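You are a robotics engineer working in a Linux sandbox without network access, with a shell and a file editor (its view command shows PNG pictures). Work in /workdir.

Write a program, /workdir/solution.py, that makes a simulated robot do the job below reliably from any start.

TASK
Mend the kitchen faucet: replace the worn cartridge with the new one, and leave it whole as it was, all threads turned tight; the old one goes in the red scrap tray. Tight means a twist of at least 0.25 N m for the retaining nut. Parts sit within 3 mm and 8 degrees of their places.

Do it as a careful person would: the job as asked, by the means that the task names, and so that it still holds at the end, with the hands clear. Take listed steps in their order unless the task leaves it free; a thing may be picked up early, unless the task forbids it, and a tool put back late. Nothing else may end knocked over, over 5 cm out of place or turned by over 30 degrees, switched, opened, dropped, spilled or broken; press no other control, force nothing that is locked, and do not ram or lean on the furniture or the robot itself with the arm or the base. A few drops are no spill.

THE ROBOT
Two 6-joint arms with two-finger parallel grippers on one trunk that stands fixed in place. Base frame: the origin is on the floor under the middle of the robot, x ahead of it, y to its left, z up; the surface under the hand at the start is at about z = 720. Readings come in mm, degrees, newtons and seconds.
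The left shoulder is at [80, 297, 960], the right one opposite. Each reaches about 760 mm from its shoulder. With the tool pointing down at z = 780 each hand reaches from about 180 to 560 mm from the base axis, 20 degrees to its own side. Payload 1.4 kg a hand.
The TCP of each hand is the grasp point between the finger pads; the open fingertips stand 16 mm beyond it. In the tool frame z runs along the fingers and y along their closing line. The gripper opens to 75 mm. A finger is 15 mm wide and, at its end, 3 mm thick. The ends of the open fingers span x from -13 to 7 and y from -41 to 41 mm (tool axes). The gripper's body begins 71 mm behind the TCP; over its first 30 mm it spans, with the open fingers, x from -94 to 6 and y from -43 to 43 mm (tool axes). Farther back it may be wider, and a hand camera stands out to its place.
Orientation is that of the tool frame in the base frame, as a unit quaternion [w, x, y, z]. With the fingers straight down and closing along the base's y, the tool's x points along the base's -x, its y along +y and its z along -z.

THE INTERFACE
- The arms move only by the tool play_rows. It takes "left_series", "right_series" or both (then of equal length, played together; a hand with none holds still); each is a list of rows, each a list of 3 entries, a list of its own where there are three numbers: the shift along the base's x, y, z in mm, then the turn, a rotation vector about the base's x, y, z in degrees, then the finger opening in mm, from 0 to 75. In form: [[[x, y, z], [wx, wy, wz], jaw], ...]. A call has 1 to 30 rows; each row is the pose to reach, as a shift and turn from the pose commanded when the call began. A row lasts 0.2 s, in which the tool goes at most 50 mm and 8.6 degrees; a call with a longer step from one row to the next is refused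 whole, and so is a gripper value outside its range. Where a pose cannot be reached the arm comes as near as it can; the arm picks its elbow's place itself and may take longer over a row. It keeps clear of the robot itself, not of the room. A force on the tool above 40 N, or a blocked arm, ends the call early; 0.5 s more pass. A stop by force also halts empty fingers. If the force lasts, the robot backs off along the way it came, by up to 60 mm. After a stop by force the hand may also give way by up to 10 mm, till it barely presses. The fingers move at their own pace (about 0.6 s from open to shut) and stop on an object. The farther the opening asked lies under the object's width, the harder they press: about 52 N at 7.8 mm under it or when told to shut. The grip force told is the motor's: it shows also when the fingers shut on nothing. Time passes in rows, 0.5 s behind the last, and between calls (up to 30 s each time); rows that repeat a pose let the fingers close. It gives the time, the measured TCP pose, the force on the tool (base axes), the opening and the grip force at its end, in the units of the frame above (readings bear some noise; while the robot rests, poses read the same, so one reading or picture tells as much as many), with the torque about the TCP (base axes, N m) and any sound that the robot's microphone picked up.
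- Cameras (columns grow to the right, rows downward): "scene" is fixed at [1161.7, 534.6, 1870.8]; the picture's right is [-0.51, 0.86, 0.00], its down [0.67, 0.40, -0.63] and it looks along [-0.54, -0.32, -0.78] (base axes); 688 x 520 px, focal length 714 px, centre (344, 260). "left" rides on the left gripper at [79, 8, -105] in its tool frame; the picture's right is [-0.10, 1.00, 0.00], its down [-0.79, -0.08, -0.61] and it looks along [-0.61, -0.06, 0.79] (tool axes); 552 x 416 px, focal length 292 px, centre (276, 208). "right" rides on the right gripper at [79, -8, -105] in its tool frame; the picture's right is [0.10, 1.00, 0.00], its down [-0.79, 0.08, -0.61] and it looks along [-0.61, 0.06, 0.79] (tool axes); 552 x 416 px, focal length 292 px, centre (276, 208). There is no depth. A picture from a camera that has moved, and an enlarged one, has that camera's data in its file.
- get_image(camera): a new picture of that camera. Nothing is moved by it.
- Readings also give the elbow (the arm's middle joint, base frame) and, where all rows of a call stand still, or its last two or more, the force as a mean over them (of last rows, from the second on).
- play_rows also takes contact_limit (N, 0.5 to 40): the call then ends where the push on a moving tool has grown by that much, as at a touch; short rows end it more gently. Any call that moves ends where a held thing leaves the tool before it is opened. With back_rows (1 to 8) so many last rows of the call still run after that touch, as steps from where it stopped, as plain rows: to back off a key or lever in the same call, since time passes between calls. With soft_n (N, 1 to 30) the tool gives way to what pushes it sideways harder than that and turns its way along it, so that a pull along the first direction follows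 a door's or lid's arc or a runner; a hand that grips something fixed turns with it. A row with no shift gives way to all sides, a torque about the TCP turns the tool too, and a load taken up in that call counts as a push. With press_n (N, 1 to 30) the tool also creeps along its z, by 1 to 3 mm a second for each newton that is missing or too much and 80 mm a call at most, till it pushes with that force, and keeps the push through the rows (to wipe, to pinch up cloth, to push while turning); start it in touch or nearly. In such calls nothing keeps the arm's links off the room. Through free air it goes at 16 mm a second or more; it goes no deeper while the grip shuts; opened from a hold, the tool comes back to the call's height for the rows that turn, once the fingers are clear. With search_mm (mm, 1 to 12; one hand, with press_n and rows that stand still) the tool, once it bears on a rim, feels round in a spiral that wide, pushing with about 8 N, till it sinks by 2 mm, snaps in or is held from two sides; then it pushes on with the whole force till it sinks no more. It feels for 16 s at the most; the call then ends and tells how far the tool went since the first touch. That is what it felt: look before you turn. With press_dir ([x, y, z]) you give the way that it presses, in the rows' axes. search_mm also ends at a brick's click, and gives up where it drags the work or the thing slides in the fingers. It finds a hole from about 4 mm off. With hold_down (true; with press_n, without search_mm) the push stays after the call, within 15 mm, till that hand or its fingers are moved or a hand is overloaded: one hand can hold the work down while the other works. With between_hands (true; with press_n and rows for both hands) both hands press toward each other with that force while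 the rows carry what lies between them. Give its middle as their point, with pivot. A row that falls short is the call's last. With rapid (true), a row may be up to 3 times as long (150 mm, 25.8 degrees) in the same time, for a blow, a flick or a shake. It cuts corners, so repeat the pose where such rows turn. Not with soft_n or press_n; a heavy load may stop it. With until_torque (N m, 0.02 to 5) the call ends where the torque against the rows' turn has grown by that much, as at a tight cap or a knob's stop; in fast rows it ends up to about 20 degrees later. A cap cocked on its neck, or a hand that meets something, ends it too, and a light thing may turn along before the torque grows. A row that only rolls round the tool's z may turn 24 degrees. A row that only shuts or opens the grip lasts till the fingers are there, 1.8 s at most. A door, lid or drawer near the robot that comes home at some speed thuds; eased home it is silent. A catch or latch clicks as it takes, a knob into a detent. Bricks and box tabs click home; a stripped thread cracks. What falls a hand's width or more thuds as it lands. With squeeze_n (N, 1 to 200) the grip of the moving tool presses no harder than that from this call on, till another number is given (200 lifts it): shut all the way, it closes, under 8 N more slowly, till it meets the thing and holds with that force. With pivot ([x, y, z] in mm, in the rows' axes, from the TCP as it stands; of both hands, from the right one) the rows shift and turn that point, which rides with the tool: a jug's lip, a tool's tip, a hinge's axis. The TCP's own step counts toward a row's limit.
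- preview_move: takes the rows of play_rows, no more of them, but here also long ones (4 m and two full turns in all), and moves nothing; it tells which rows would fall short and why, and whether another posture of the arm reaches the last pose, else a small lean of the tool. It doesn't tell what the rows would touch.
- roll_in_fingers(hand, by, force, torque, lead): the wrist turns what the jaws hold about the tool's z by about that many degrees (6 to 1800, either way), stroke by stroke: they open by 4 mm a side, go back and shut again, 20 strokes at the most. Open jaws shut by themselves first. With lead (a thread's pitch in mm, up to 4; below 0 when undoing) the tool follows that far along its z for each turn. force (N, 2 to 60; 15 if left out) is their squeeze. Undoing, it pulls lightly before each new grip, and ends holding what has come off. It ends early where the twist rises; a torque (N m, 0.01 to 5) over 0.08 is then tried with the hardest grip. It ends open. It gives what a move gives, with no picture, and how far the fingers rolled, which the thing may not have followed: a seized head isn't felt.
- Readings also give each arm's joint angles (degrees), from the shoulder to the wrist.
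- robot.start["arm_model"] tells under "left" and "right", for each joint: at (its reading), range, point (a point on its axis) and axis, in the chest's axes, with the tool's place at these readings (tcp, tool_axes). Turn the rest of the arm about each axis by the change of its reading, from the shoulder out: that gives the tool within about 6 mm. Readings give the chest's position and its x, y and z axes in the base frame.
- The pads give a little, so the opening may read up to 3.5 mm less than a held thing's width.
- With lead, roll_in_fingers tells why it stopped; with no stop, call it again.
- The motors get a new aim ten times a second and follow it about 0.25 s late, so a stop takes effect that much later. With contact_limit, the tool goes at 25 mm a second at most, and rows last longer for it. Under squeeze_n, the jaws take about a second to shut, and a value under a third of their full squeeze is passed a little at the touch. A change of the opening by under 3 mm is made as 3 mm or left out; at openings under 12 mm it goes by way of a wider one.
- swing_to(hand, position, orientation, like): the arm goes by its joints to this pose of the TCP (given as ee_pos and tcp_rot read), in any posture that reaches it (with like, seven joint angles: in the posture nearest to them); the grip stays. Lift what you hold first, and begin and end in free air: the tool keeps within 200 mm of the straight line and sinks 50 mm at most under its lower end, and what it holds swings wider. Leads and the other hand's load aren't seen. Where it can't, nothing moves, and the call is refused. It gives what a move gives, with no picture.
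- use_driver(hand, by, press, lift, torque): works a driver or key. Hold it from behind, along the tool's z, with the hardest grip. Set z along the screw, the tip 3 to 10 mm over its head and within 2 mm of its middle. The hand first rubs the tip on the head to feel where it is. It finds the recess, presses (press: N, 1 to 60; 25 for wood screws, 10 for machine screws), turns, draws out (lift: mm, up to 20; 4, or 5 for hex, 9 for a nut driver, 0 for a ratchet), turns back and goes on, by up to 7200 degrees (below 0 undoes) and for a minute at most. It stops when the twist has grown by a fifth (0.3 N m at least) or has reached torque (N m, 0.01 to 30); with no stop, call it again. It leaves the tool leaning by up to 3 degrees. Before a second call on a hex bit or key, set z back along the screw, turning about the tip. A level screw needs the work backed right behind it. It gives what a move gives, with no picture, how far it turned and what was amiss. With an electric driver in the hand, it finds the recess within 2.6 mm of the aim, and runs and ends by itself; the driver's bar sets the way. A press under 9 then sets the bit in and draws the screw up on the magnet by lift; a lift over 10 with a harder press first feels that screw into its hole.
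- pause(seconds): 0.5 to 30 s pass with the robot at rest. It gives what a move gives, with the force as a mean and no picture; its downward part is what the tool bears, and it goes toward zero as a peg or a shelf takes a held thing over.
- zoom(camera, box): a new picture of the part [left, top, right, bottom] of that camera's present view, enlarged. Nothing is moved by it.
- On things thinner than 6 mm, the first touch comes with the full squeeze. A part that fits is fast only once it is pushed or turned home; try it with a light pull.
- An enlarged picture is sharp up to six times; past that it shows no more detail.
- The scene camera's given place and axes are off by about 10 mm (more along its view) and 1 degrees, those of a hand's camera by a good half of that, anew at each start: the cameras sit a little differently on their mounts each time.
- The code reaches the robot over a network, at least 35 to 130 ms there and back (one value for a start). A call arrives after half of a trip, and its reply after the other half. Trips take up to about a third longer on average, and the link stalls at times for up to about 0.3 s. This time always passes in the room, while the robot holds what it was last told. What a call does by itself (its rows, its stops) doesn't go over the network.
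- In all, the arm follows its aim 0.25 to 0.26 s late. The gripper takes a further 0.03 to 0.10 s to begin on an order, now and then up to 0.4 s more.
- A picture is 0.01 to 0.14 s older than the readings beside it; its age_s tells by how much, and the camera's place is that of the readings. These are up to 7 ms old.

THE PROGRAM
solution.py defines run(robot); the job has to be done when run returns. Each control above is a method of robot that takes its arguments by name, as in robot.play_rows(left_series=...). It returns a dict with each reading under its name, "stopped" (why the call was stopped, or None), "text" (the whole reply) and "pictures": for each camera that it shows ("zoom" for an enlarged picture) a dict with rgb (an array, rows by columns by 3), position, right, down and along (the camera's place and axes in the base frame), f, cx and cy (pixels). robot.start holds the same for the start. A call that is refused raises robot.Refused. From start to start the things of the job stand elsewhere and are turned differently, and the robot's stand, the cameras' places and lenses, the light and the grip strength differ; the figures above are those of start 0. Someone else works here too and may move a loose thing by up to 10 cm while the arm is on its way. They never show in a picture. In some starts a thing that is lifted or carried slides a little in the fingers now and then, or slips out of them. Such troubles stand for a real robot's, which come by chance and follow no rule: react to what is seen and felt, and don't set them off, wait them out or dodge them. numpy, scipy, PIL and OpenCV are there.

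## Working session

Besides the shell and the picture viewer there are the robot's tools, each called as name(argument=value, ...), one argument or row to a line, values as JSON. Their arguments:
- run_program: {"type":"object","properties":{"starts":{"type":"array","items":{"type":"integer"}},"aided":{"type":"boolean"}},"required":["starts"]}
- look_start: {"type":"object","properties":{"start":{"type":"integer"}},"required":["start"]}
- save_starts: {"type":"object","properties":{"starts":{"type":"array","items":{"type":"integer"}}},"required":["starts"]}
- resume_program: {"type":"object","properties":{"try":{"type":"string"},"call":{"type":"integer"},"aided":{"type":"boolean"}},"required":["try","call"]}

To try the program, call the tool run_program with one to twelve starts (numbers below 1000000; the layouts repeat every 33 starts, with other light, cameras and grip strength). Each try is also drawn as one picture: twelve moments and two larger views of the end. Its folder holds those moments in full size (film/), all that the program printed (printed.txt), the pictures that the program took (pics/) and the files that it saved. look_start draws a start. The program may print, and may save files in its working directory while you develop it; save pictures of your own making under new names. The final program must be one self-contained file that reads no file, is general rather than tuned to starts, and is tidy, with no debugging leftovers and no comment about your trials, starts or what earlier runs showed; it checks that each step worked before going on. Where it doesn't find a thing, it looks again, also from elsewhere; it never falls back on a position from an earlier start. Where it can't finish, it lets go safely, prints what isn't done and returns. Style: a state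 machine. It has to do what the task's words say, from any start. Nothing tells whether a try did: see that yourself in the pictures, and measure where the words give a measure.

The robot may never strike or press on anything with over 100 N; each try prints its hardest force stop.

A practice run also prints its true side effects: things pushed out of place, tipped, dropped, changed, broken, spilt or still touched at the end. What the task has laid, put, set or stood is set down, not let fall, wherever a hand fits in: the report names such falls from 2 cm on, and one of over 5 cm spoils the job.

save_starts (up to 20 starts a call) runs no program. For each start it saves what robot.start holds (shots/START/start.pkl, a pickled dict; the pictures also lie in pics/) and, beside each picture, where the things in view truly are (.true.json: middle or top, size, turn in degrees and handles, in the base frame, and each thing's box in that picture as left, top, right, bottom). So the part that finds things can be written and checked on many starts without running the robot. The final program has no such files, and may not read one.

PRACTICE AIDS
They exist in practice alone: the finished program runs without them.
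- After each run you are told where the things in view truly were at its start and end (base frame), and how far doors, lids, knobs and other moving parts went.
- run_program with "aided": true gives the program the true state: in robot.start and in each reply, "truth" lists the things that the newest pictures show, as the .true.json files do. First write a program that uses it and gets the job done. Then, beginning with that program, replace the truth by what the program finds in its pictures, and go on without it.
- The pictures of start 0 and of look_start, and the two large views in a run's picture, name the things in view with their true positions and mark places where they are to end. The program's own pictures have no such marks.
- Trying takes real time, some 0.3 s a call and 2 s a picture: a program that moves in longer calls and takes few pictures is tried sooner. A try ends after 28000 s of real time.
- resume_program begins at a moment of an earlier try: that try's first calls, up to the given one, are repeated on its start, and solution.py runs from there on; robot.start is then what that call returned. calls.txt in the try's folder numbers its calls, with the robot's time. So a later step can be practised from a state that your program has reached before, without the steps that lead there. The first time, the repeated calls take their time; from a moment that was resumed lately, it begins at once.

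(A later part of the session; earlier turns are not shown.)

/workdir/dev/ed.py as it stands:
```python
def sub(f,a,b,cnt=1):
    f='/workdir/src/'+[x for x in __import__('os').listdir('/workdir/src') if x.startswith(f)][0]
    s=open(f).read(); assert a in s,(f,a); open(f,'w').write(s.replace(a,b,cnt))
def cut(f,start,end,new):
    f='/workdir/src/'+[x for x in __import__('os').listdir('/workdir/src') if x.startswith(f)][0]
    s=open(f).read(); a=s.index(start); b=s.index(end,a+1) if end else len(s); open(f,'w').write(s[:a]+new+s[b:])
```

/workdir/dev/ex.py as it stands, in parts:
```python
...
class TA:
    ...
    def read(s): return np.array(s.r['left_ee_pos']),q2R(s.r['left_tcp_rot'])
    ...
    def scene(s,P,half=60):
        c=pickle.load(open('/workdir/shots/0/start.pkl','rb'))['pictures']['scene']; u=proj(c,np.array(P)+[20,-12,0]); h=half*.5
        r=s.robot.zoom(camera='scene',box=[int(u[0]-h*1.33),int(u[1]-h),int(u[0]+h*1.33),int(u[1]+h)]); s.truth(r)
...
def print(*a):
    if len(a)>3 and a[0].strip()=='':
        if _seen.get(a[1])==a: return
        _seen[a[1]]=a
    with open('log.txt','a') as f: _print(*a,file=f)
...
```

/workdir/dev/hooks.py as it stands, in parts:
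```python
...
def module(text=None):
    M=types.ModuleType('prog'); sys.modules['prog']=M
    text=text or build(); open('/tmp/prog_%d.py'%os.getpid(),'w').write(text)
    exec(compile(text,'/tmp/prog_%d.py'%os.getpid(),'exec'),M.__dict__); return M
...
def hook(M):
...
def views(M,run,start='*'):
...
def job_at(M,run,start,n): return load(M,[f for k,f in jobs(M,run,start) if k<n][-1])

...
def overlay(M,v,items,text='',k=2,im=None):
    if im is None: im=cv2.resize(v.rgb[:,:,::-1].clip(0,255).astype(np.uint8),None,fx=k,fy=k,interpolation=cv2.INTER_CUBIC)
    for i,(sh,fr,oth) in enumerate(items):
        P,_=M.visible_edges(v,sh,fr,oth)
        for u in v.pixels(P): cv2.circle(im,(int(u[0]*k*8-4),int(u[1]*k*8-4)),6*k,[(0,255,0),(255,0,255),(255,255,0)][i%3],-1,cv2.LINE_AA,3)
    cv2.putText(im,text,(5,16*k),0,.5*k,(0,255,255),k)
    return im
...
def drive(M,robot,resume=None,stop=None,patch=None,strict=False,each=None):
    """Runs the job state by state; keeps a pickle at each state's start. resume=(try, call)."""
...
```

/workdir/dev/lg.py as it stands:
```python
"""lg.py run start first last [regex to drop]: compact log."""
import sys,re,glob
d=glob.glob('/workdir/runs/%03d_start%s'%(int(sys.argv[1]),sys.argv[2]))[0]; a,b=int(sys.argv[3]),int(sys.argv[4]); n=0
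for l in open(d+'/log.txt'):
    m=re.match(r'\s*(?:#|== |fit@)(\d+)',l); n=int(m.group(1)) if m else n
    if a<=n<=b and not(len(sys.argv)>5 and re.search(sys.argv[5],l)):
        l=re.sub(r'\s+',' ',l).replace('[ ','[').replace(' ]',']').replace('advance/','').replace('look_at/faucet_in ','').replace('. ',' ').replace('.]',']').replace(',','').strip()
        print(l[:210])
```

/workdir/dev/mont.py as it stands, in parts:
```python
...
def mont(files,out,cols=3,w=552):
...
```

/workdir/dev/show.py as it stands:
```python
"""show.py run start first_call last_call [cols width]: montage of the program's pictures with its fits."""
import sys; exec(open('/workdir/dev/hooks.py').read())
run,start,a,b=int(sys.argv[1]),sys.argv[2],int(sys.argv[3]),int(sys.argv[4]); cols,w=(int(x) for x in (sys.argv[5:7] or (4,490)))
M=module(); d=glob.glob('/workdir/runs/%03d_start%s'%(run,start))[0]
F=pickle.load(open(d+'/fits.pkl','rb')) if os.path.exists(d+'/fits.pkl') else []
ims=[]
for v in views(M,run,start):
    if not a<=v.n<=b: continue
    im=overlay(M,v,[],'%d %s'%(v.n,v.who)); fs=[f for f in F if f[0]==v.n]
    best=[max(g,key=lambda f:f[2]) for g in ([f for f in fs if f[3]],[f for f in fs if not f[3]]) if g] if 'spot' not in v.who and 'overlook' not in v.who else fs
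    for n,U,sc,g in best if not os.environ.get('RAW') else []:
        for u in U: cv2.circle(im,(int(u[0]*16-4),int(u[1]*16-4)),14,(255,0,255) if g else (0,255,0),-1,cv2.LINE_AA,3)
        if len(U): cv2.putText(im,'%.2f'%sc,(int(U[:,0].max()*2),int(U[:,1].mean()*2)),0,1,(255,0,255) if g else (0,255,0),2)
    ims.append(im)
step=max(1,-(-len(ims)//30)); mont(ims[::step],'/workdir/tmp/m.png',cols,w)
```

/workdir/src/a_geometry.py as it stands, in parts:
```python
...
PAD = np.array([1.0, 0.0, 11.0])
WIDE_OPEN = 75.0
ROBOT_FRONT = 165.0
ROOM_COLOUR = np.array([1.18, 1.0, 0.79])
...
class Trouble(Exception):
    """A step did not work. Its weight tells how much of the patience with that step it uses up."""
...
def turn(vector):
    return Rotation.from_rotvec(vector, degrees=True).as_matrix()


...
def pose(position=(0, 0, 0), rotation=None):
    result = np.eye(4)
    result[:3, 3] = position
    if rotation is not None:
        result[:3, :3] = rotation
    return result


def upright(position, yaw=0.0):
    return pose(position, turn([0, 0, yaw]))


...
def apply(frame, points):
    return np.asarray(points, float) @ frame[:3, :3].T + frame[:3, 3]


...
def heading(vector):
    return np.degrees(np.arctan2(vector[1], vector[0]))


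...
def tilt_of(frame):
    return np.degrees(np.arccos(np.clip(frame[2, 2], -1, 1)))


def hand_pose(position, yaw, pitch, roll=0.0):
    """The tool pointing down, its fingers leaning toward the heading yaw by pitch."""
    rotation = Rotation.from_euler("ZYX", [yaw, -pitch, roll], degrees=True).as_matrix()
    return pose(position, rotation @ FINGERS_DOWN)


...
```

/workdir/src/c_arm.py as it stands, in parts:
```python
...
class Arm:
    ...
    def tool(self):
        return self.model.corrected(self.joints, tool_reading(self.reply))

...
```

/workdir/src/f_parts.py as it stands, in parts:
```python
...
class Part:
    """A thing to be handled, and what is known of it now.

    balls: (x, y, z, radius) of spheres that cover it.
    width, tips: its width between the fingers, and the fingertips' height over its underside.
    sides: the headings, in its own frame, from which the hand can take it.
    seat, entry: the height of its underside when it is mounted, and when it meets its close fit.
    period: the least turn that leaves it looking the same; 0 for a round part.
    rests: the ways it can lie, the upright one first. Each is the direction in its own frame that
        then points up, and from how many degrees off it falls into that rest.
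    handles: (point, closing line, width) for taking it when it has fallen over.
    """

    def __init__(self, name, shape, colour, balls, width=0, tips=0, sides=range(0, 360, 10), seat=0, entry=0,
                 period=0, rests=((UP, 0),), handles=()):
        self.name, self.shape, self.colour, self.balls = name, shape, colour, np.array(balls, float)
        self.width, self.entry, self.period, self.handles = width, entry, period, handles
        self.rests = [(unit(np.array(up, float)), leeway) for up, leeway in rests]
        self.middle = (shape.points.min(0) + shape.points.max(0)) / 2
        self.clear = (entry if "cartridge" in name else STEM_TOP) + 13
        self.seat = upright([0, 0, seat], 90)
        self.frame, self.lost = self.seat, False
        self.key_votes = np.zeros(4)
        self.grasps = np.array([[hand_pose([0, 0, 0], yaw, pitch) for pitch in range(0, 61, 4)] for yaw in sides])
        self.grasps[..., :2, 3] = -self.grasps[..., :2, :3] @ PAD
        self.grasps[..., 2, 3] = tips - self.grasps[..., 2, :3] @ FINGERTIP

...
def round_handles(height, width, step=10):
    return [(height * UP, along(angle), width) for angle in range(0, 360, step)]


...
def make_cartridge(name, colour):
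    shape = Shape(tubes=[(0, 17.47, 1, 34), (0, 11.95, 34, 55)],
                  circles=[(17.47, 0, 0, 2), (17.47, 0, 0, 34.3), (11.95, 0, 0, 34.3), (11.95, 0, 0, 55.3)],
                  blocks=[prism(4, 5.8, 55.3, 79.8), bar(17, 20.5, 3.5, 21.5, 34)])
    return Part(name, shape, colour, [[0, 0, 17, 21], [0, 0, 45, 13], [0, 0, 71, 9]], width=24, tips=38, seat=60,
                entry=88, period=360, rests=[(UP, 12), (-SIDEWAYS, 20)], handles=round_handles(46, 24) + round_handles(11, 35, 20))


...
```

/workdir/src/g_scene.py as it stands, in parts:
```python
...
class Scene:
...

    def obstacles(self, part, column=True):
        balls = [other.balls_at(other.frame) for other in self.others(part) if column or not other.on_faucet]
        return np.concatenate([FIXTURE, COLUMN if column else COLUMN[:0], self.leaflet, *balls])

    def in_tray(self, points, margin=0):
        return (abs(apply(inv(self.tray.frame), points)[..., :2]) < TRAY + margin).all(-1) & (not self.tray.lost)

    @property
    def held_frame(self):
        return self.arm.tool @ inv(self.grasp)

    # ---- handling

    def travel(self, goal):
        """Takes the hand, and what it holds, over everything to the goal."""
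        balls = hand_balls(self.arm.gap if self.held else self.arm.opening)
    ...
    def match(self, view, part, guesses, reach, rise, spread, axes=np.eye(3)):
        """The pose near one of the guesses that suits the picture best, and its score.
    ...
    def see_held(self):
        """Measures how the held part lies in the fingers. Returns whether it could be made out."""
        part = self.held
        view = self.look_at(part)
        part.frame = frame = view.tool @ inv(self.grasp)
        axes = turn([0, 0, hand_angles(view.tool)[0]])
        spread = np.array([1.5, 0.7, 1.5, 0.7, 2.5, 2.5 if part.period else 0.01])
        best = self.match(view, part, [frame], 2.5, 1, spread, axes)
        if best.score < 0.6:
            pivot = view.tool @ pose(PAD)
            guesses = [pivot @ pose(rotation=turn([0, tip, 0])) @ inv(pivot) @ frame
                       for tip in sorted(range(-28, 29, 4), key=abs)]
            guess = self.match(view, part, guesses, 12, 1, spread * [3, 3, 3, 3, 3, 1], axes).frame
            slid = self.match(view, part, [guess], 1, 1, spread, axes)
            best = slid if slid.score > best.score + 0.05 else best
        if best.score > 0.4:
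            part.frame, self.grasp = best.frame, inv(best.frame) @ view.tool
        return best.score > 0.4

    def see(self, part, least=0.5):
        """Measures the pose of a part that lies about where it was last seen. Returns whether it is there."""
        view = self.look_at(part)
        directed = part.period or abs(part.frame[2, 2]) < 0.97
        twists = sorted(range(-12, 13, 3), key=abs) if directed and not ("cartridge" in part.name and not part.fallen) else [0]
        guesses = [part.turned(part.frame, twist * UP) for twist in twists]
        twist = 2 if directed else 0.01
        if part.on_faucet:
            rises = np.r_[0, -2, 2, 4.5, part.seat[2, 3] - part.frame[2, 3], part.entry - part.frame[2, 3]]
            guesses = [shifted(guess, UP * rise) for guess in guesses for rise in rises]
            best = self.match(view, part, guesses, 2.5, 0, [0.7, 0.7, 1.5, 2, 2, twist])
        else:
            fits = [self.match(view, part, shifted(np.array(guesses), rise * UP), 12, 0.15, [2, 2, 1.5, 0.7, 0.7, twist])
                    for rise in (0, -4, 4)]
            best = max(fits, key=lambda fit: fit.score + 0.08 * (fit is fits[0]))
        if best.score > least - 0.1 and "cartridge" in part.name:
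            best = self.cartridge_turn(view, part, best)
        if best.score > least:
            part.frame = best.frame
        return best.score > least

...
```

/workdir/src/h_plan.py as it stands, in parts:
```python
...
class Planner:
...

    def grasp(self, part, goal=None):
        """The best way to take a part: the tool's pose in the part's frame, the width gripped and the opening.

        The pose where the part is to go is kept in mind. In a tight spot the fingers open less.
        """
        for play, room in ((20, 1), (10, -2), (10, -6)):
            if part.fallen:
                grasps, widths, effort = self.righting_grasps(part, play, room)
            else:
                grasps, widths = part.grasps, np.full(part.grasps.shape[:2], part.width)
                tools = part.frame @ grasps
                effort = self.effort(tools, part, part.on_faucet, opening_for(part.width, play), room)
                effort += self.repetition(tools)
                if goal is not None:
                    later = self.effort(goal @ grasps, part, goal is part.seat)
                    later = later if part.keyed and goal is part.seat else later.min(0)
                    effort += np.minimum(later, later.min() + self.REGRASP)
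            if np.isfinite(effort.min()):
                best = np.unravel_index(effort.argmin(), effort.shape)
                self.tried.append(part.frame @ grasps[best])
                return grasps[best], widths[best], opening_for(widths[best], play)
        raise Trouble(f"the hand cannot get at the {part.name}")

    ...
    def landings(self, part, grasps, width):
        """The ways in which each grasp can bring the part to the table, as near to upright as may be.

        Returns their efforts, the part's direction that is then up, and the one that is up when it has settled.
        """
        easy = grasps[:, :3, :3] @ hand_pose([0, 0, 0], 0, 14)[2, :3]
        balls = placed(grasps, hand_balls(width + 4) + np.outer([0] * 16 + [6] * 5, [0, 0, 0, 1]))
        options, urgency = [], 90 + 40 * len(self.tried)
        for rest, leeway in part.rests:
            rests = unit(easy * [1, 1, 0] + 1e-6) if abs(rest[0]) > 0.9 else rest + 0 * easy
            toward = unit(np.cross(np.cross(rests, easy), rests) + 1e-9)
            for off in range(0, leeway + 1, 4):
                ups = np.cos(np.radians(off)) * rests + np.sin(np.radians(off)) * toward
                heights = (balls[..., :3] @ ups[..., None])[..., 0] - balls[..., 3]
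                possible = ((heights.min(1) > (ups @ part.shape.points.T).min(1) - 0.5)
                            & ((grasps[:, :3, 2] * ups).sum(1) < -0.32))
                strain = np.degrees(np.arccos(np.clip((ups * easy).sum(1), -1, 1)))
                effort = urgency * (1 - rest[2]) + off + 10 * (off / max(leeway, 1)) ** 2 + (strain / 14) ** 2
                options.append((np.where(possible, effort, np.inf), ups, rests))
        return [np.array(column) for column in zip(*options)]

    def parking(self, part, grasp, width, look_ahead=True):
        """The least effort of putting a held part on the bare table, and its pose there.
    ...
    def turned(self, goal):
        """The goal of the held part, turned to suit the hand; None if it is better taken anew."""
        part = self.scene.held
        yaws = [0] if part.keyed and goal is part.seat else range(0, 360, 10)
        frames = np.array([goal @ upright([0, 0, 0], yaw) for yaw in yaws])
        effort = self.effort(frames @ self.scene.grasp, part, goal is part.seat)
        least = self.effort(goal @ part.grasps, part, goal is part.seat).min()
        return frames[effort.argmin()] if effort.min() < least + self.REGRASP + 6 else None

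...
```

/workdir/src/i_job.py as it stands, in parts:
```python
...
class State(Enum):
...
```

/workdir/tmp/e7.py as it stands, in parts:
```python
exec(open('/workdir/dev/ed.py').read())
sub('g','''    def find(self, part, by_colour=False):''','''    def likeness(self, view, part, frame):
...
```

```bash
cd /workdir; cp -r src tmp/src_033; cat > tmp/e8.py <<'X'
exec(open('/workdir/dev/ed.py').read())
# far holds
sub('f','''    sides: the headings,''','''    far_holds: further (pitch, tips, width) for a hand that has to reach far out.
    sides: the headings,''')
sub('f','''width=0, tips=0, sides=range(0, 360, 10), seat=0, entry=0,
                 period=0, rests''','''width=0, tips=0, far_holds=(), sides=range(0, 360, 10),
                 seat=0, entry=0, period=0, rests''')
cut('f','        self.grasps = np.array([[hand_pose','    @property','''        pitches, tips, widths = np.array([(pitch, tips, width) for pitch in range(0, 61, 4)] + list(far_holds)).T
        self.grasps = np.array([[hand_pose([0, 0, 0], yaw, pitch) for pitch in pitches] for yaw in sides])
        self.grasps[..., :2, 3] = -self.grasps[..., :2, :3] @ PAD
        self.grasps[..., 2, 3] = tips - self.grasps[..., 2, :3] @ FINGERTIP
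        self.widths = np.tile(widths, (len(sides), 1))

''')
sub('f','''width=24, tips=38, seat=60,
                entry=88, period=360, rests=[(UP, 12), (-SIDEWAYS, 20)], handles=round_handles(46, 24) + round_handles(11, 35, 20))''',
'''width=24, tips=38,
                far_holds=[(64, 45, 24), (70, 65, 13.5)], seat=60, entry=88, period=360,
                rests=[(UP, 12), (-SIDEWAYS, 20)], handles=round_handles(46, 24) + round_handles(11, 35, 20))''')
sub('h','grasps, widths = part.grasps, np.full(part.grasps.shape[:2], part.width)','grasps, widths = part.grasps, part.widths')
# keep the turn of round parts
sub('h','later = later if part.keyed and goal is part.seat else later.min(0)','later = np.minimum(later, later.min(0) + self.twisting(part, goal))')
sub('h','''    def grasp(self, part, goal=None):''','''    @staticmethod
    def twisting(part, goal):
        """The extra effort of bringing a part to its goal with another heading. Round ones go back as they were."""
        if goal is not part.seat:
            return 0.0
        return np.inf if part.keyed else 0.0 if part.period else 5.0

    def grasp(self, part, goal=None):''')
sub('h','''        yaws = [0] if part.keyed and goal is part.seat else range(0, 360, 10)
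        frames = np.array([goal @ upright([0, 0, 0], yaw) for yaw in yaws])
        effort = self.effort(frames @ self.scene.grasp, part, goal is part.seat)
''','''        frames = np.array([goal @ upright([0, 0, 0], yaw) for yaw in range(0, 360, 10)])
        effort = self.effort(frames @ self.scene.grasp, part, goal is part.seat)
        effort[1:] += self.twisting(part, goal)
''')
# wider swing
cut('g','        if best.score < 0.6:\n            pivot','    def see(self','''        pivot = view.tool @ pose(PAD)
        for swings, enough in ((range(-28, 29, 4), 0.6), ([*range(-88, -30, 5), *range(33, 90, 5)], 0.5)):
            if best.score < enough:
                guesses = [pivot @ pose(rotation=turn([0, swing, 0])) @ inv(pivot) @ frame
                           for swing in sorted(swings, key=abs)]
                guess = self.match(view, part, guesses, 12, 1, spread * [3, 3, 3, 3, 3, 1], axes).frame
                slid = self.match(view, part, [guess], 1, 1, spread, axes)
                best = slid if slid.score > max(best.score + 0.05, 1 - enough) else best
        if best.score < 0.4:
            return False
        part.frame, self.grasp = best.frame, inv(best.frame) @ view.tool
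        if tilt_of(inv(frame) @ part.frame) > 12:
            raise Trouble(f"the {part.name} has swung round in the fingers")
        return True

''')
X
python tmp/e8.py; grep -n "def see_held" -A26 src/g_scene.py; cat > tmp/swing.py <<'X'
exec(open('/workdir/dev/hooks.py').read())
M=module(); globals().update({k:v for k,v in M.__dict__.items() if not k.startswith('__')})
V={v.n:v for v in views(M,33,11)}
ims=[]
for n in (295,299):
    job=job_at(M,33,11,n); S=job.scene; v=V[n]; S.look_at=lambda p:v; t=time.time()
    try: print(S.see_held())
    except Trouble as e: print(e)
    print(tilt_of(S.held.frame),S.held.frame[:3,3],time.time()-t, apply(inv(v.tool),apply(S.held.frame,S.held.middle)))
    ims.append(overlay(M,v,[(S.held.shape,S.held.frame,())]))
    print(job.planner.turned(S.held.seat)); print(job.planner.parking(S.held,S.grasp,37.4))
mont(ims,'/workdir/tmp/m.png',2,600)
X
python tmp/swing.py
```

```text
204:    def see_held(self):
205-        """Measures how the held part lies in the fingers. Returns whether it could be made out."""
206-        part = self.held
207-        view = self.look_at(part)
208-        part.frame = frame = view.tool @ inv(self.grasp)
209-        axes = turn([0, 0, hand_angles(view.tool)[0]])
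210-        spread = np.array([1.5, 0.7, 1.5, 0.7, 2.5, 2.5 if part.period else 0.01])
211-        best = self.match(view, part, [frame], 2.5, 1, spread, axes)
212-        pivot = view.tool @ pose(PAD)
213-        for swings, enough in ((range(-28, 29, 4), 0.6), ([*range(-88, -30, 5), *range(33, 90, 5)], 0.5)):
214-            if best.score < enough:
215-                guesses = [pivot @ pose(rotation=turn([0, swing, 0])) @ inv(pivot) @ frame
216-                           for swing in sorted(swings, key=abs)]
217-                guess = self.match(view, part, guesses, 12, 1, spread * [3, 3, 3, 3, 3, 1], axes).frame
218-                slid = self.match(view, part, [guess], 1, 1, spread, axes)
219-                best = slid if slid.score > max(best.score + 0.05, 1 - enough) else best
220-        if best.score < 0.4:
221-            return False
222-        part.frame, self.grasp = best.frame, inv(best.frame) @ view.tool
223-        if tilt_of(inv(frame) @ part.frame) > 12:
224-            raise Trouble(f"the {part.name} has swung round in the fingers")
225-        return True
226-
227-    def see(self, part, least=0.5):
228-        """Measures the pose of a part that lies about where it was last seen. Returns whether it is there."""
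229-        view = self.look_at(part)
230-        directed = part.period or abs(part.frame[2, 2]) < 0.97
the nylon ring has swung round in the fingers
84.63610849140952 [ -4.08   3.19 159.24] 1.4753880500793457 [ 5.98  0.2  11.93]
None
(np.float64(252.95299290392282), array([[   0.  ,    0.97,    0.23, -160.  ],
       [   0.  ,    0.23,   -0.97,  160.  ],
       [  -1.  ,    0.  ,    0.  ,   19.47],
       [   0.  ,    0.  ,    0.  ,    1.  ]]))
the nylon ring has swung round in the fingers
84.59438402344455 [-211.63   38.     46.8 ] 1.4388165473937988 [ 5.62 -0.13 12.32]
None
(np.float64(254.92467833461734), array([[   0.  ,    1.  ,   -0.02, -160.  ],
       [  -0.  ,   -0.02,   -1.  ,  160.  ],
       [  -1.  ,    0.  ,    0.  ,   19.47],
       [   0.  ,    0.  ,    0.  ,    1.  ]]))
```

View /workdir/tmp/m.png

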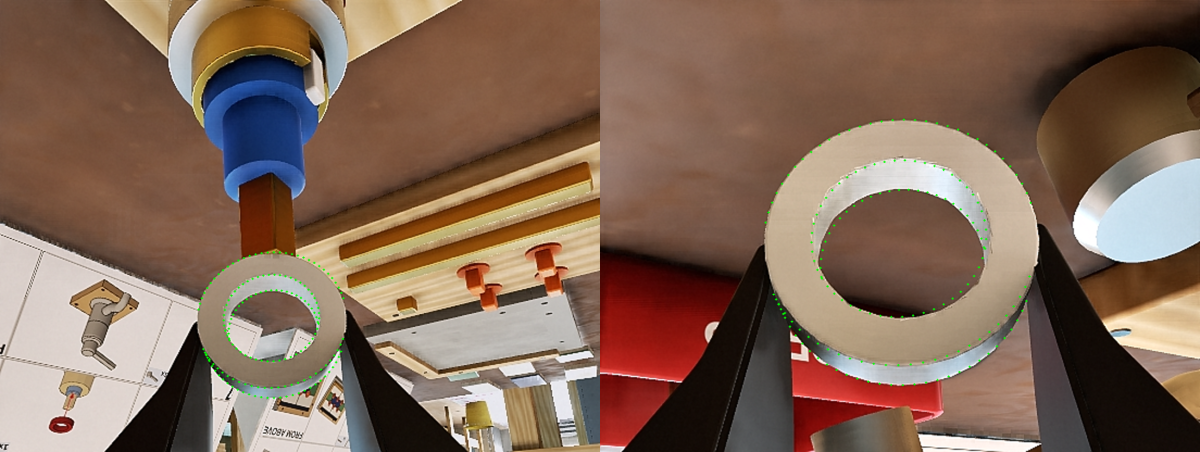

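```bash
cd /workdir; cat > tmp/e9.py <<'X'
exec(open('/workdir/dev/ed.py').read())
sub('g','''        part.frame, self.grasp = best.frame, inv(best.frame) @ view.tool
        if tilt_of''','''        turned_over = "ring" in part.name and best.frame[:3, 2] @ view.tool[:3, :3] @ EASY_UP < 0
        part.frame = part.turned(best.frame, 180 * turned_over * best.frame[:3, 0])
        self.grasp = inv(part.frame) @ view.tool
        if tilt_of''')
sub('h','easy = grasps[:, :3, :3] @ hand_pose([0, 0, 0], 0, 14)[2, :3]','easy = grasps[:, :3, :3] @ EASY_UP')
sub('a','WIDE_OPEN = 75.0\n','EASY_UP = np.array([-0.242, 0.0, -0.970])  # upward in the tool\'s frame, when the hand is most at ease\nWIDE_OPEN = 75.0\n')
X
python tmp/e9.py; python -c "
exec(open('/workdir/dev/hooks.py').read())
M=module(); print(M.hand_pose([0,0,0],0,14)[2,:3])"; python tmp/swing.py
cat > solution.py <<'X'
exec(open('/workdir/dev/hooks.py').read())
M=module(); hook(M)
def each(job):
    p=job.scene.new
    if not hasattr(each,'g'): each.g=p.grasps,p.widths; p.grasps,p.widths=p.grasps[:,-1:],p.widths[:,-1:]
    if job.state is M.State.LIFT: p.grasps,p.widths=each.g
def run(robot):
    drive(M,robot,resume=('033_start49',226),each=each,stop=lambda j:j.part is j.scene.parts[4] and j.purpose is M.State.MOUNT)
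X
```

```text
[-0.24  0.   -0.97]
the nylon ring has swung round in the fingers
95.3638915085905 [  4.04  -1.47 160.12] 1.5525836944580078 [ 5.98  0.2  11.93]
None
(np.float64(108.87645744602582), array([[   0.62,   -0.5 ,    0.6 , -208.  ],
       [   0.36,    0.87,    0.35,   16.  ],
       [  -0.69,   -0.  ,    0.72,   13.24],
       [   0.  ,    0.  ,    0.  ,    1.  ]]))
the nylon ring has swung round in the fingers
95.4056159765554 [-205.57   30.87   47.69] 1.5198988914489746 [ 5.62 -0.13 12.32]
None
(np.float64(109.19450578820438), array([[   0.62,   -0.5 ,    0.6 , -208.  ],
       [   0.36,    0.86,    0.35,   16.  ],
       [  -0.69,   -0.  ,    0.72,   13.24],
       [   0.  ,    0.  ,    0.  ,    1.  ]]))
```

resume_program(
  try="033_start49",
  call=226,
)

```text
start 49: the program ran to its end; ended at 484 s after 44 calls; force stops 0; side effects: none; picture: runs/034_start49/film.png
truly, at the start (base frame, mm): new cartridge middle [675.0, -59.0, 760.0], turned -159.0 degrees; dome cover middle [480.0, 120.0, 817.0], turned 180.0 degrees; lever handle middle [480.0, 156.0, 857.0], turned -180.0 degrees; red scrap tray top [330.0, -30.0, 724.0], turned 177.0 degrees; scrap tray middle [330.0, -30.0, 737.0], turned 177.0 degrees; faucet leaflet middle [579.0, -239.0, 853.0], turned -178.0 degrees
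truly, at the end (base frame, mm): new cartridge middle [481.0, 121.0, 820.0], turned -180.0 degrees; nylon ring middle [321.0, 262.0, 724.0], turned -180.0 degrees; retaining nut middle [495.0, 248.0, 732.0], turned -116.0 degrees; limit ring middle [575.0, 230.0, 724.0], turned -160.0 degrees; dome cover middle [393.0, 237.0, 742.0], turned -179.0 degrees; lever handle middle [498.0, -47.0, 730.0], turned 179.0 degrees; worn cartridge middle [330.0, -29.0, 764.0], turned 129.0 degrees; red scrap tray top [330.0, -30.0, 724.0], turned 177.0 degrees; scrap tray middle [330.0, -30.0, 737.0], turned 177.0 degrees; short edge trim middle [707.0, 125.0, 740.0], turned -90.0 degrees; long edge trim middle [759.0, 125.0, 740.0], turned -90.0 degrees; tee spacer middle [815.0, 115.0, 745.0], turned 180.0 degrees; faucet leaflet middle [579.0, -239.0, 853.0], turned -178.0 degrees; tee spacer middle [815.0, 170.0, 745.0], turned -180.0 degrees; tee spacer middle [815.0, 225.0, 745.0], turned 180.0 degrees; corner block middle [843.0, 45.0, 740.0], turned -90.0 degrees
```

```bash
cd /workdir; python dev/lg.py 34 49 226 275 | cut -c1-170 | grep -v "group"; python dev/show.py 34 49 226 246 4 450
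```

```text
== 226 TAKE new cartridge [cpu 1]
#227 418s take p [159.8 -174 114] [-17.2 69.6 -0.7] e [-0.5 -0.8 2.6] F [-2.2 1.3 0.4] Mz -0.03 gap 33.8
fit@228 take/see [199.28 -183.27 2.73] [111.5 -0.5 0.1] score 0.74 n 194
fit@228 take/see [205.28 -185.67 3.55] [112.2 -0.4 0.2] score 0.47 n 200
fit@228 take/see [197.81 -182.67 3.21] [112.4 -0.1 -0.1] score 0.73 n 194
#229 421s take p [187.6 -179.7 82.3] [-18.6 69.9 0.7] e [0.2 0 3] F [-2.8 0.6 0.6] Mz 0.0 gap 33.8
fit@230 take/see [198.74 -182.45 3.4] [110.8 -0.2 0.5] score 0.68 n 201
fit@230 take/see [198.94 -182.53 3.39] [110.7 -0.3 0.5] score 0.69 n 200
fit@230 take/see [198.71 -182.44 2.35] [110.9 -0.3 0.6] score 0.61 n 198
#231 423s take/settle p [188.9 -179 80.6] [-18.3 69.8 -0.3] e [-1 0.2 1.6] F [-2.4 1.4 1.2] Mz -0.02 gap 33.8
#232 424s take/settle p [190.2 -180.2 80.1] [-18.9 69.8 0.1] e [0.2 -1 1.1] F [-2.0 2.1 0.9] Mz 0.0 gap 33.8
#233 425s take/settle p [190.6 -179.6 79.1] [-19.1 69.6 -0.2] e [0.6 -0.3 0.1] F [-2.0 0.3 1.2] Mz 0.01 gap 33.8
#234 427s grip/rest p [190.3 -179.5 78.1] [-18.7 69.5 -0.8] e [0.3 -0.3 -0.9] F [-1.4 1.1 0.1] Mz 0.02 gap 15.8
== 234 LIFT new cartridge [cpu 2]
#235 428s lift p [188.4 -178.5 97.6] [-19.2 68.8 -0.4] e [-1.6 0.7 -6.2] F [2.8 -1.9 -1.3] Mz 0.0 gap 15.8
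fit@236 lift/see_held [195.57 -181.16 23.29] [112.2 0.7 -0.4] score 0.53 n 203
fit@236 lift/see_held [194.2 -180.06 23.51] [112.8 -1.3 0.6] score 0.54 n 205
fit@236 lift/see_held [194.55 -180.14 22.99] [113.1 -0.2 -0.4] score 0.58 n 202
== 236 MOUNT new cartridge [cpu 4]
== 236 PUT_ASIDE new cartridge [cpu 4]
#237 435s put_aside p [157.6 83.5 116.4] [-40.6 63.6 -2.2] e [-1.2 2.6 -2.7] F [0.2 -0.5 0.4] Mz -0.02 gap 15.8
fit@239 set_down/see_held [156.51 82.97 42.09] [89.1 -3.9 4.5] score 0.56 n 204
fit@239 set_down/see_held [156.53 82.99 42.06] [89.1 -4 4.6] score 0.56 n 204
fit@239 set_down/see_held [156.61 82.92 42.05] [89 -4 4.6] score 0.55 n 205
#240 438s put_aside/set_down p [157.4 83.6 82.2] [-40.7 64.8 -1.7] e [-0.7 1.4 -3.4] F [-1.4 0.0 1.1] Mz -0.02 gap 15.8
#241 441s set_down/press p [161 82.9 76.4] [-42.3 65.9 -0.1] e [3 0.7 -9.3] F [-1.2 0.3 2.7] Mz 0.0 gap 15.8
== 241 RELEASE new cartridge [cpu 6]
#242 442s release/let_go p [161.4 82.4 77.2] [-42.3 65.9 -0.1] e [3.3 0.2 0.8] F [0.2 0.8 -0.1] Mz 0.0 gap 15.8
#243 443s grip/rest p [159.7 82.4 75.8] [-41.4 65.7 -0.9] e [1.6 0.2 -0.6] F [1.1 -0.2 0.3] Mz 0.02 gap 36.8
#244 445s release/back_off p [138.4 101.6 112.7] [-40.6 65.7 -1.1] e [1.7 -0.3 -2] F [2.2 -0.1 -1.4] Mz 0.01 gap 36.8
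== 244 CHECK new cartridge [cpu 6]
fit@245 find/see [163.42 81.27 1.06] [89 -3.2 1.9] score 0.62 n 200
fit@245 find/see [164.51 79.83 0.47] [88.1 -3.1 2.3] score 0.57 n 199
fit@245 find/see [160.71 83.92 1.96] [90 -2.7 2.1] score 0.58 n 196
== 245 TAKE new cartridge [cpu 7]
#246 450s take p [146.6 79.9 108.9] [-13.2 29.7 3.1] e [2.4 0.2 0.6] F [-1.8 0.4 -0.5] Mz -0.05 gap 43.8
fit@247 take/see [162.05 81.13 0.6] [89.1 -2.6 1.7] score 0.59 n 294
fit@247 take/see [164.23 80.41 -1.87] [89.5 -2.9 1.8] score 0.59 n 293
fit@247 take/see [159.55 81.51 3.21] [89.6 -2.7 1.8] score 0.50 n 294
fit@247 see/cartridge_turn [162.34 81.12 0.53] [74.2 -2.5 2.2] score 0.58 n 287
#248 454s take p [156.5 81.8 58.2] [-12.4 29.5 2.7] e [-0.8 2 0.5] F [-0.5 0.0 0.3] Mz -0.01 gap 43.8
fit@249 take/see [163.37 81.73 0.55] [89.6 -1.8 1.5] score 0.53 n 294
fit@249 take/see [165.05 81.59 -1.3] [89.1 -2.2 1.8] score 0.50 n 293
fit@249 take/see [159.76 83.1 2.25] [88.9 -2.2 1.9] score 0.46 n 290
#250 456s take/settle p [158.7 83.1 55.5] [-11.7 29.8 2.1] e [-1.2 2.2 0.5] F [-3.2 0.1 0.3] Mz 0.05 gap 43.8
#251 457s take/settle p [159.9 81.9 53.4] [-11.3 30.1 1.8] e [-0 1 -1.7] F [-1.2 0.3 -0.2] Mz 0.01 gap 43.8
#252 458s take/settle p [160.2 81.5 53.8] [-11.3 30.1 1.6] e [0.3 0.6 -1.3] F [-1.2 -0.8 0.8] Mz 0.0 gap 43.8
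#253 459s take/settle p [160.2 80.5 54.2] [-11.4 30.1 1.7] e [0.3 -0.4 -0.9] F [-0.3 -1.0 0.0] Mz -0.02 gap 43.8
#254 461s grip/rest p [160.9 80.1 55.6] [-11.4 30.2 1.6] e [1 -0.8 0.5] F [-1.0 0.4 1.0] Mz -0.02 gap 22.8
== 254 LIFT new cartridge [cpu 9]
#255 462s lift p [159.5 79.7 78.5] [-11.4 29.9 1.6] e [-0.5 -1.2 -3.8] F [2.0 -0.3 -0.6] Mz 0.0 gap 22.8
fit@256 lift/see_held [162.82 79.6 25.54] [88.8 -0.7 -0.2] score 0.66 n 218
== 256 MOUNT new cartridge [cpu 9]
#257 466s mount p [-4.6 -2.3 153.7] [-9.6 29.7 -0] e [-1.1 -2.7 -0.7] F [0.2 -1.0 -0.9] Mz 0.02 gap 22.8
fit@258 mount/see_held [-3.22 -3.79 99.99] [89 0.7 0.4] score 0.63 n 217
#259 468s mount/settle p [-4.8 -0.6 150.8] [-9.6 29.5 1] e [-1.8 -0.8 -0.3] F [-0.2 -0.3 0.4] Mz -0.02 gap 22.8
#260 469s mount/settle p [-3.4 0.5 150.7] [-9.4 29.8 0.9] e [-0.4 0.2 -0.4] F [-1.3 -0.7 -0.1] Mz -0.03 gap 22.8
#261 470s mount p [-6.8 0.6 144.4] [-8.7 35.4 0.3] e [-0.7 -0.1 -1.1] F [0.2 -0.6 -0.2] Mz 0.0 gap 22.8
fit@262 mount/see_held [1.56 1.27 91.51] [89.9 1.2 -5.6] score 0.61 n 217
#263 472s mount/settle p [-6.9 1.1 144.4] [-8.9 35.7 0.9] e [-1 0.4 -1.1] F [0.5 0.3 -0.3] Mz -0.02 gap 22.8
#264 473s mount/settle p [-6.1 0.4 145.3] [-9 35.8 0.8] e [-0.2 -0.4 -0.2] F [0.1 -0.2 -1.0] Mz -0.03 gap 22.8
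#265 479s mount/press p [-2.8 1.6 111.9] [-9 30.4 1.3] e [0.1 1.5 -34.7] F [-3.9 1.1 4.8] Mz 0.0 gap 22.8
fit@266 mount/see_held [0.43 -0.3 60.09] [89.2 -0.3 -1] score 0.62 n 149
== 266 PUSH_HOME new cartridge [cpu 11]
== 266 RELEASE new cartridge [cpu 11]
#267 481s release/let_go p [-3 -0.5 113.5] [-9.2 30.4 1.2] e [0.2 0.9 0.9] F [-0.9 0.1 1.0] Mz 0.0 gap 22.8
#268 482s grip/rest p [-2.6 -0.6 113.5] [-9.2 30.5 1.1] e [0.6 0.8 0.9] F [-0.2 -0.4 0.3] Mz 0.01 gap 43.8
#269 484s release/back_off p [-15.9 -1.9 163.9] [-9.1 30.6 0.9] e [3.1 -2.3 -1.5] F [-0.5 0.0 -0.4] Mz -0.02 gap 43.8
== 269 CHECK new cartridge [cpu 11]
fit@270 find/see [0.09 -0.62 61.13] [89.7 0.8 -0.9] score 0.75 n 231
fit@270 see/cartridge_turn [0.38 -0.55 60.7] [89.6 0.7 -0.7] score 0.76 n 231
== 270 NEXT_STEP new cartridge [cpu 13]
== 270 TAKE nylon ring [cpu 13]
```

View /workdir/tmp/m.png

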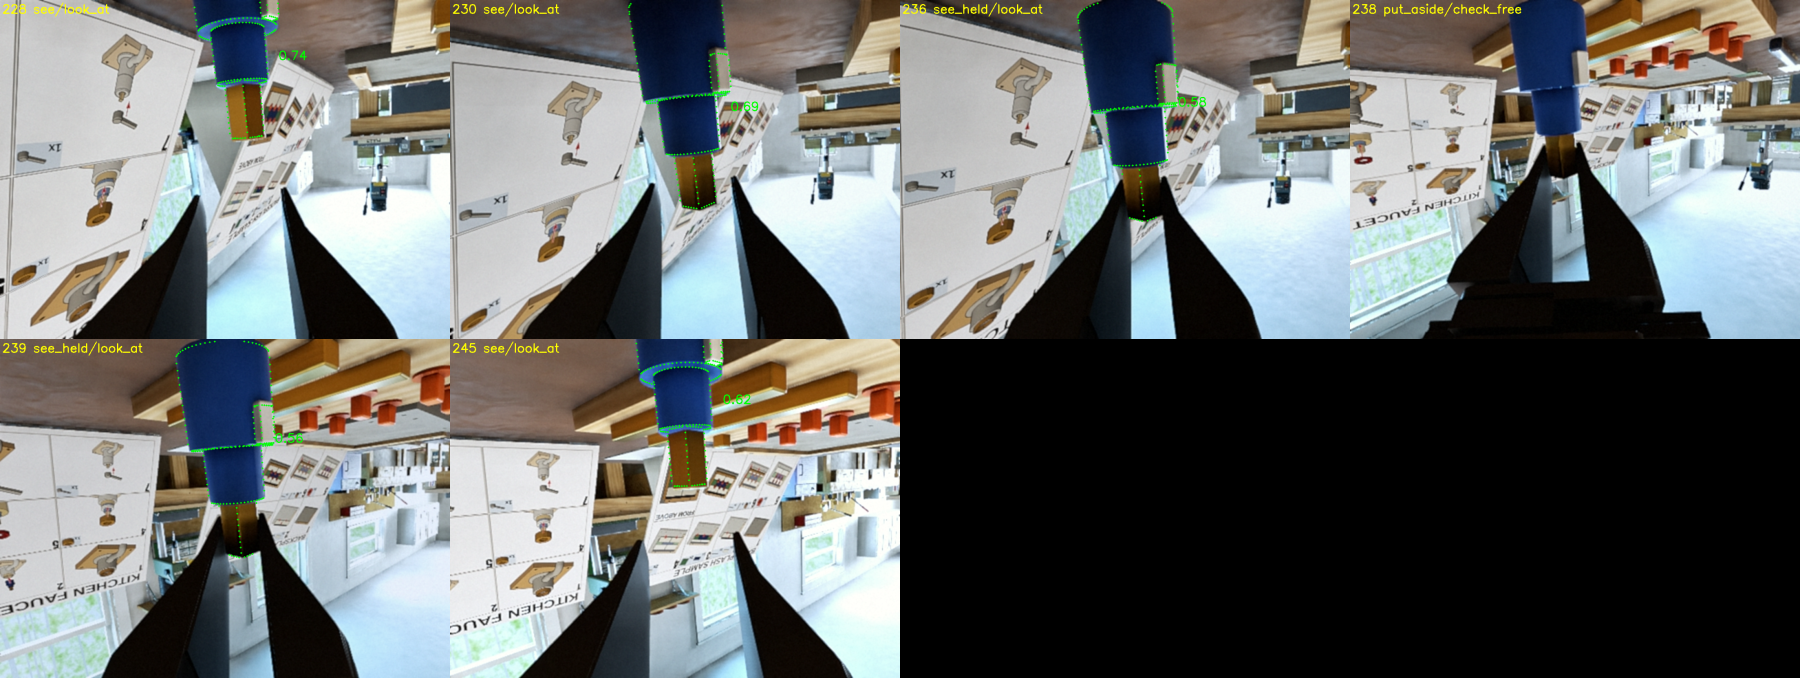

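```bash
cd /workdir; ls runs/033_start45 | grep -v job_; ls runs/033_start45/film; cat runs/033_start45/printed.txt | head; python - <<'X'
import re
for l in open('/workdir/runs/033_start45/log.txt'):
    m=re.match(r'#(\d+) (\d+)s (\S+) p \[(.*?)\] \[(.*?)\] e \[(.*?)\] F \[(.*?)\]',l)
    if m:
        p=[float(x) for x in m.group(4).split()]
        if p[1]<-100: print(m.group(1),m.group(2),m.group(3),p,m.group(5),'F',m.group(7))
X
```

```text
calls.txt
film
film.png
fits.pkl
log.txt
pics
printed.txt
solution.py
views.pkl
00_0s.png
01_26s.png
02_73s.png
03_97s.png
04_140s.png
05_181s.png
06_257s.png
07_321s.png
08_452s.png
09_561s.png
10_737s.png
11_793s.png
The faucet is mended, and the worn cartridge is in the scrap tray.
23 52 survey/overlook [-5.3, -124.6, 186.4] -46.7  10.2   0.2 F -1.5, 1.5, -1.3
25 55 survey/overlook [-144.5, -104.5, 208.4] -44.7   0.2  -0.3 F 1.5, -1.2, -0.3
27 57 find/overlook [-178.1, -122.4, 209.6] -51.2  -0.   -0.3 F 0.8, 0.0, 0.4
29 59 spotted/overlook [-176.6, -122.8, 223.8] -50.9   0.   -0.1 F -0.7, 1.0, 0.6
33 63 find/overlook [46.5, -101.0, 216.8] -28.5  19.5   0.1 F -1.5, 0.9, -0.3
35 65 spotted/overlook [78.2, -121.8, 193.3] -28.5  19.6   0.1 F 1.3, -1.0, -0.5
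49 92 advance/put_aside [-32.8, -230.8, 70.0] -50.2  24.9 -11.6 F 0.0, -0.1, 0.5
52 94 put_aside/set_down [-31.2, -232.4, 35.6] -50.2  25.4 -11.7 F -0.2, 0.6, -1.4
53 97 set_down/press [-31.3, -233.0, 23.9] -50.   25.5 -11.8 F -2.3, 0.9, 3.7
54 98 release/let_go [-30.9, -233.0, 25.0] -50.   25.5 -11.9 F 1.3, 0.0, 1.4
55 99 grip/rest [-31.0, -233.6, 25.3] -50.2  25.4 -11.8 F -0.7, 0.8, -0.1
56 101 release/back_off [-31.4, -214.6, 76.5] -49.6  25.4 -11.8 F 1.6, -0.6, 0.0
67 123 advance/put_aside [33.2, -127.2, 79.3] -39.3  11.3   0.2 F -0.2, -0.4, 0.1
70 126 put_aside/set_down [30.0, -127.1, 44.0] -39.4  11.4  -0.1 F -2.0, 0.4, 0.1
71 129 set_down/press [30.8, -127.5, 34.5] -39.5  11.6  -0.  F 1.2, -0.1, 0.2
72 129 release/let_go [30.4, -127.5, 34.7] -39.6  11.6  -0.  F 2.2, -1.4, -0.8
73 131 grip/rest [30.9, -128.3, 35.2] -39.7  11.7   0.  F 0.2, 0.7, 0.3
74 132 release/back_off [26.6, -124.0, 89.3] -39.8  11.5   0.  F -0.2, 0.1, -0.7
193 365 next_step/overlook [-181.9, -114.7, 211.6] -50.6   0.3  -0.4 F -1.4, 0.8, -0.1
204 384 advance/scrap [-151.8, -156.5, 117.3] -69.4  12.    0.1 F 0.5, -0.5, -0.8
206 386 advance/scrap [-152.4, -156.3, 111.9] -69.6  11.8   0.2 F -0.7, 0.2, 0.4
208 389 scrap/set_down [-152.0, -154.1, 72.0] -69.   11.7  -0.1 F -1.3, 0.8, -0.8
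209 392 set_down/press [-152.0, -154.6, 64.6] -69.1  11.8  -0.2 F 0.5, -0.5, 0.1
210 392 release/let_go [-151.5, -153.8, 65.0] -69.   11.7  -0.1 F -0.4, 0.1, -1.7
211 394 grip/rest [-151.8, -154.2, 65.1] -69.   11.9  -0.1 F 0.3, -1.3, 0.7
212 396 release/back_off [-153.0, -148.2, 122.2] -68.9  12.    0.  F 0.0, 0.4, -0.4
214 401 advance/take [145.7, -162.7, 110.4] -22.1  36.7  -0.6 F -2.3, 1.3, -0.4
216 405 advance/take [162.1, -166.2, 55.1] -14.   35.6  -0.5 F -2.2, 2.2, 0.3
218 407 take/settle [165.9, -165.3, 51.6] -13.9  35.9  -0.2 F -1.6, 0.2, 1.2
219 408 take/settle [166.9, -166.5, 51.9] -13.8  36.   -0.3 F -1.9, 1.5, 0.2
220 410 grip/rest [168.2, -167.8, 53.5] -13.5  35.9  -0.4 F 1.2, -0.8, 3.0
221 411 advance/lift [165.8, -167.3, 79.0] -13.7  35.2  -0.2 F 0.6, -0.7, -1.0
365 703 advance/take [20.7, -123.4, 93.0] -29.8  15.7  -0.8 F -0.6, 0.1, 1.2
367 706 advance/take [27.5, -126.2, 36.2] -29.6  15.8  -0.5 F -1.5, 1.1, 1.0
369 708 take/settle [28.7, -127.2, 33.2] -29.6  15.8  -0.6 F -1.0, 0.9, 0.6
370 709 take/settle [31.4, -127.8, 33.4] -29.6  16.   -0.5 F -1.3, 0.6, -0.6
371 710 take/settle [31.0, -126.7, 31.4] -29.5  16.2  -0.3 F 1.1, -0.3, 0.4
372 711 grip/rest [32.5, -127.4, 31.9] -29.4  16.4  -0.2 F -0.7, -0.2, 0.4
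373 713 advance/lift [30.8, -126.9, 57.9] -29.5  16.   -0.3 F -0.6, -0.9, -1.3
391 756 advance/take [-30.8, -213.1, 81.1] -51.1  27.4 -11.8 F 0.4, -0.7, 0.6
393 760 advance/take [-32.5, -229.3, 29.9] -51.7  27.5 -12.1 F 0.0, 0.7, 0.2
395 763 take/settle [-32.6, -232.5, 27.3] -51.3  27.6 -12.3 F -1.1, 0.8, 0.1
396 764 grip/rest [-32.7, -232.6, 27.2] -51.   27.7 -12.5 F -0.3, -0.3, 0.6
397 766 advance/lift [-33.6, -232.3, 52.2] -51.1  27.4 -12.6 F 0.6, 0.4, -2.3
```

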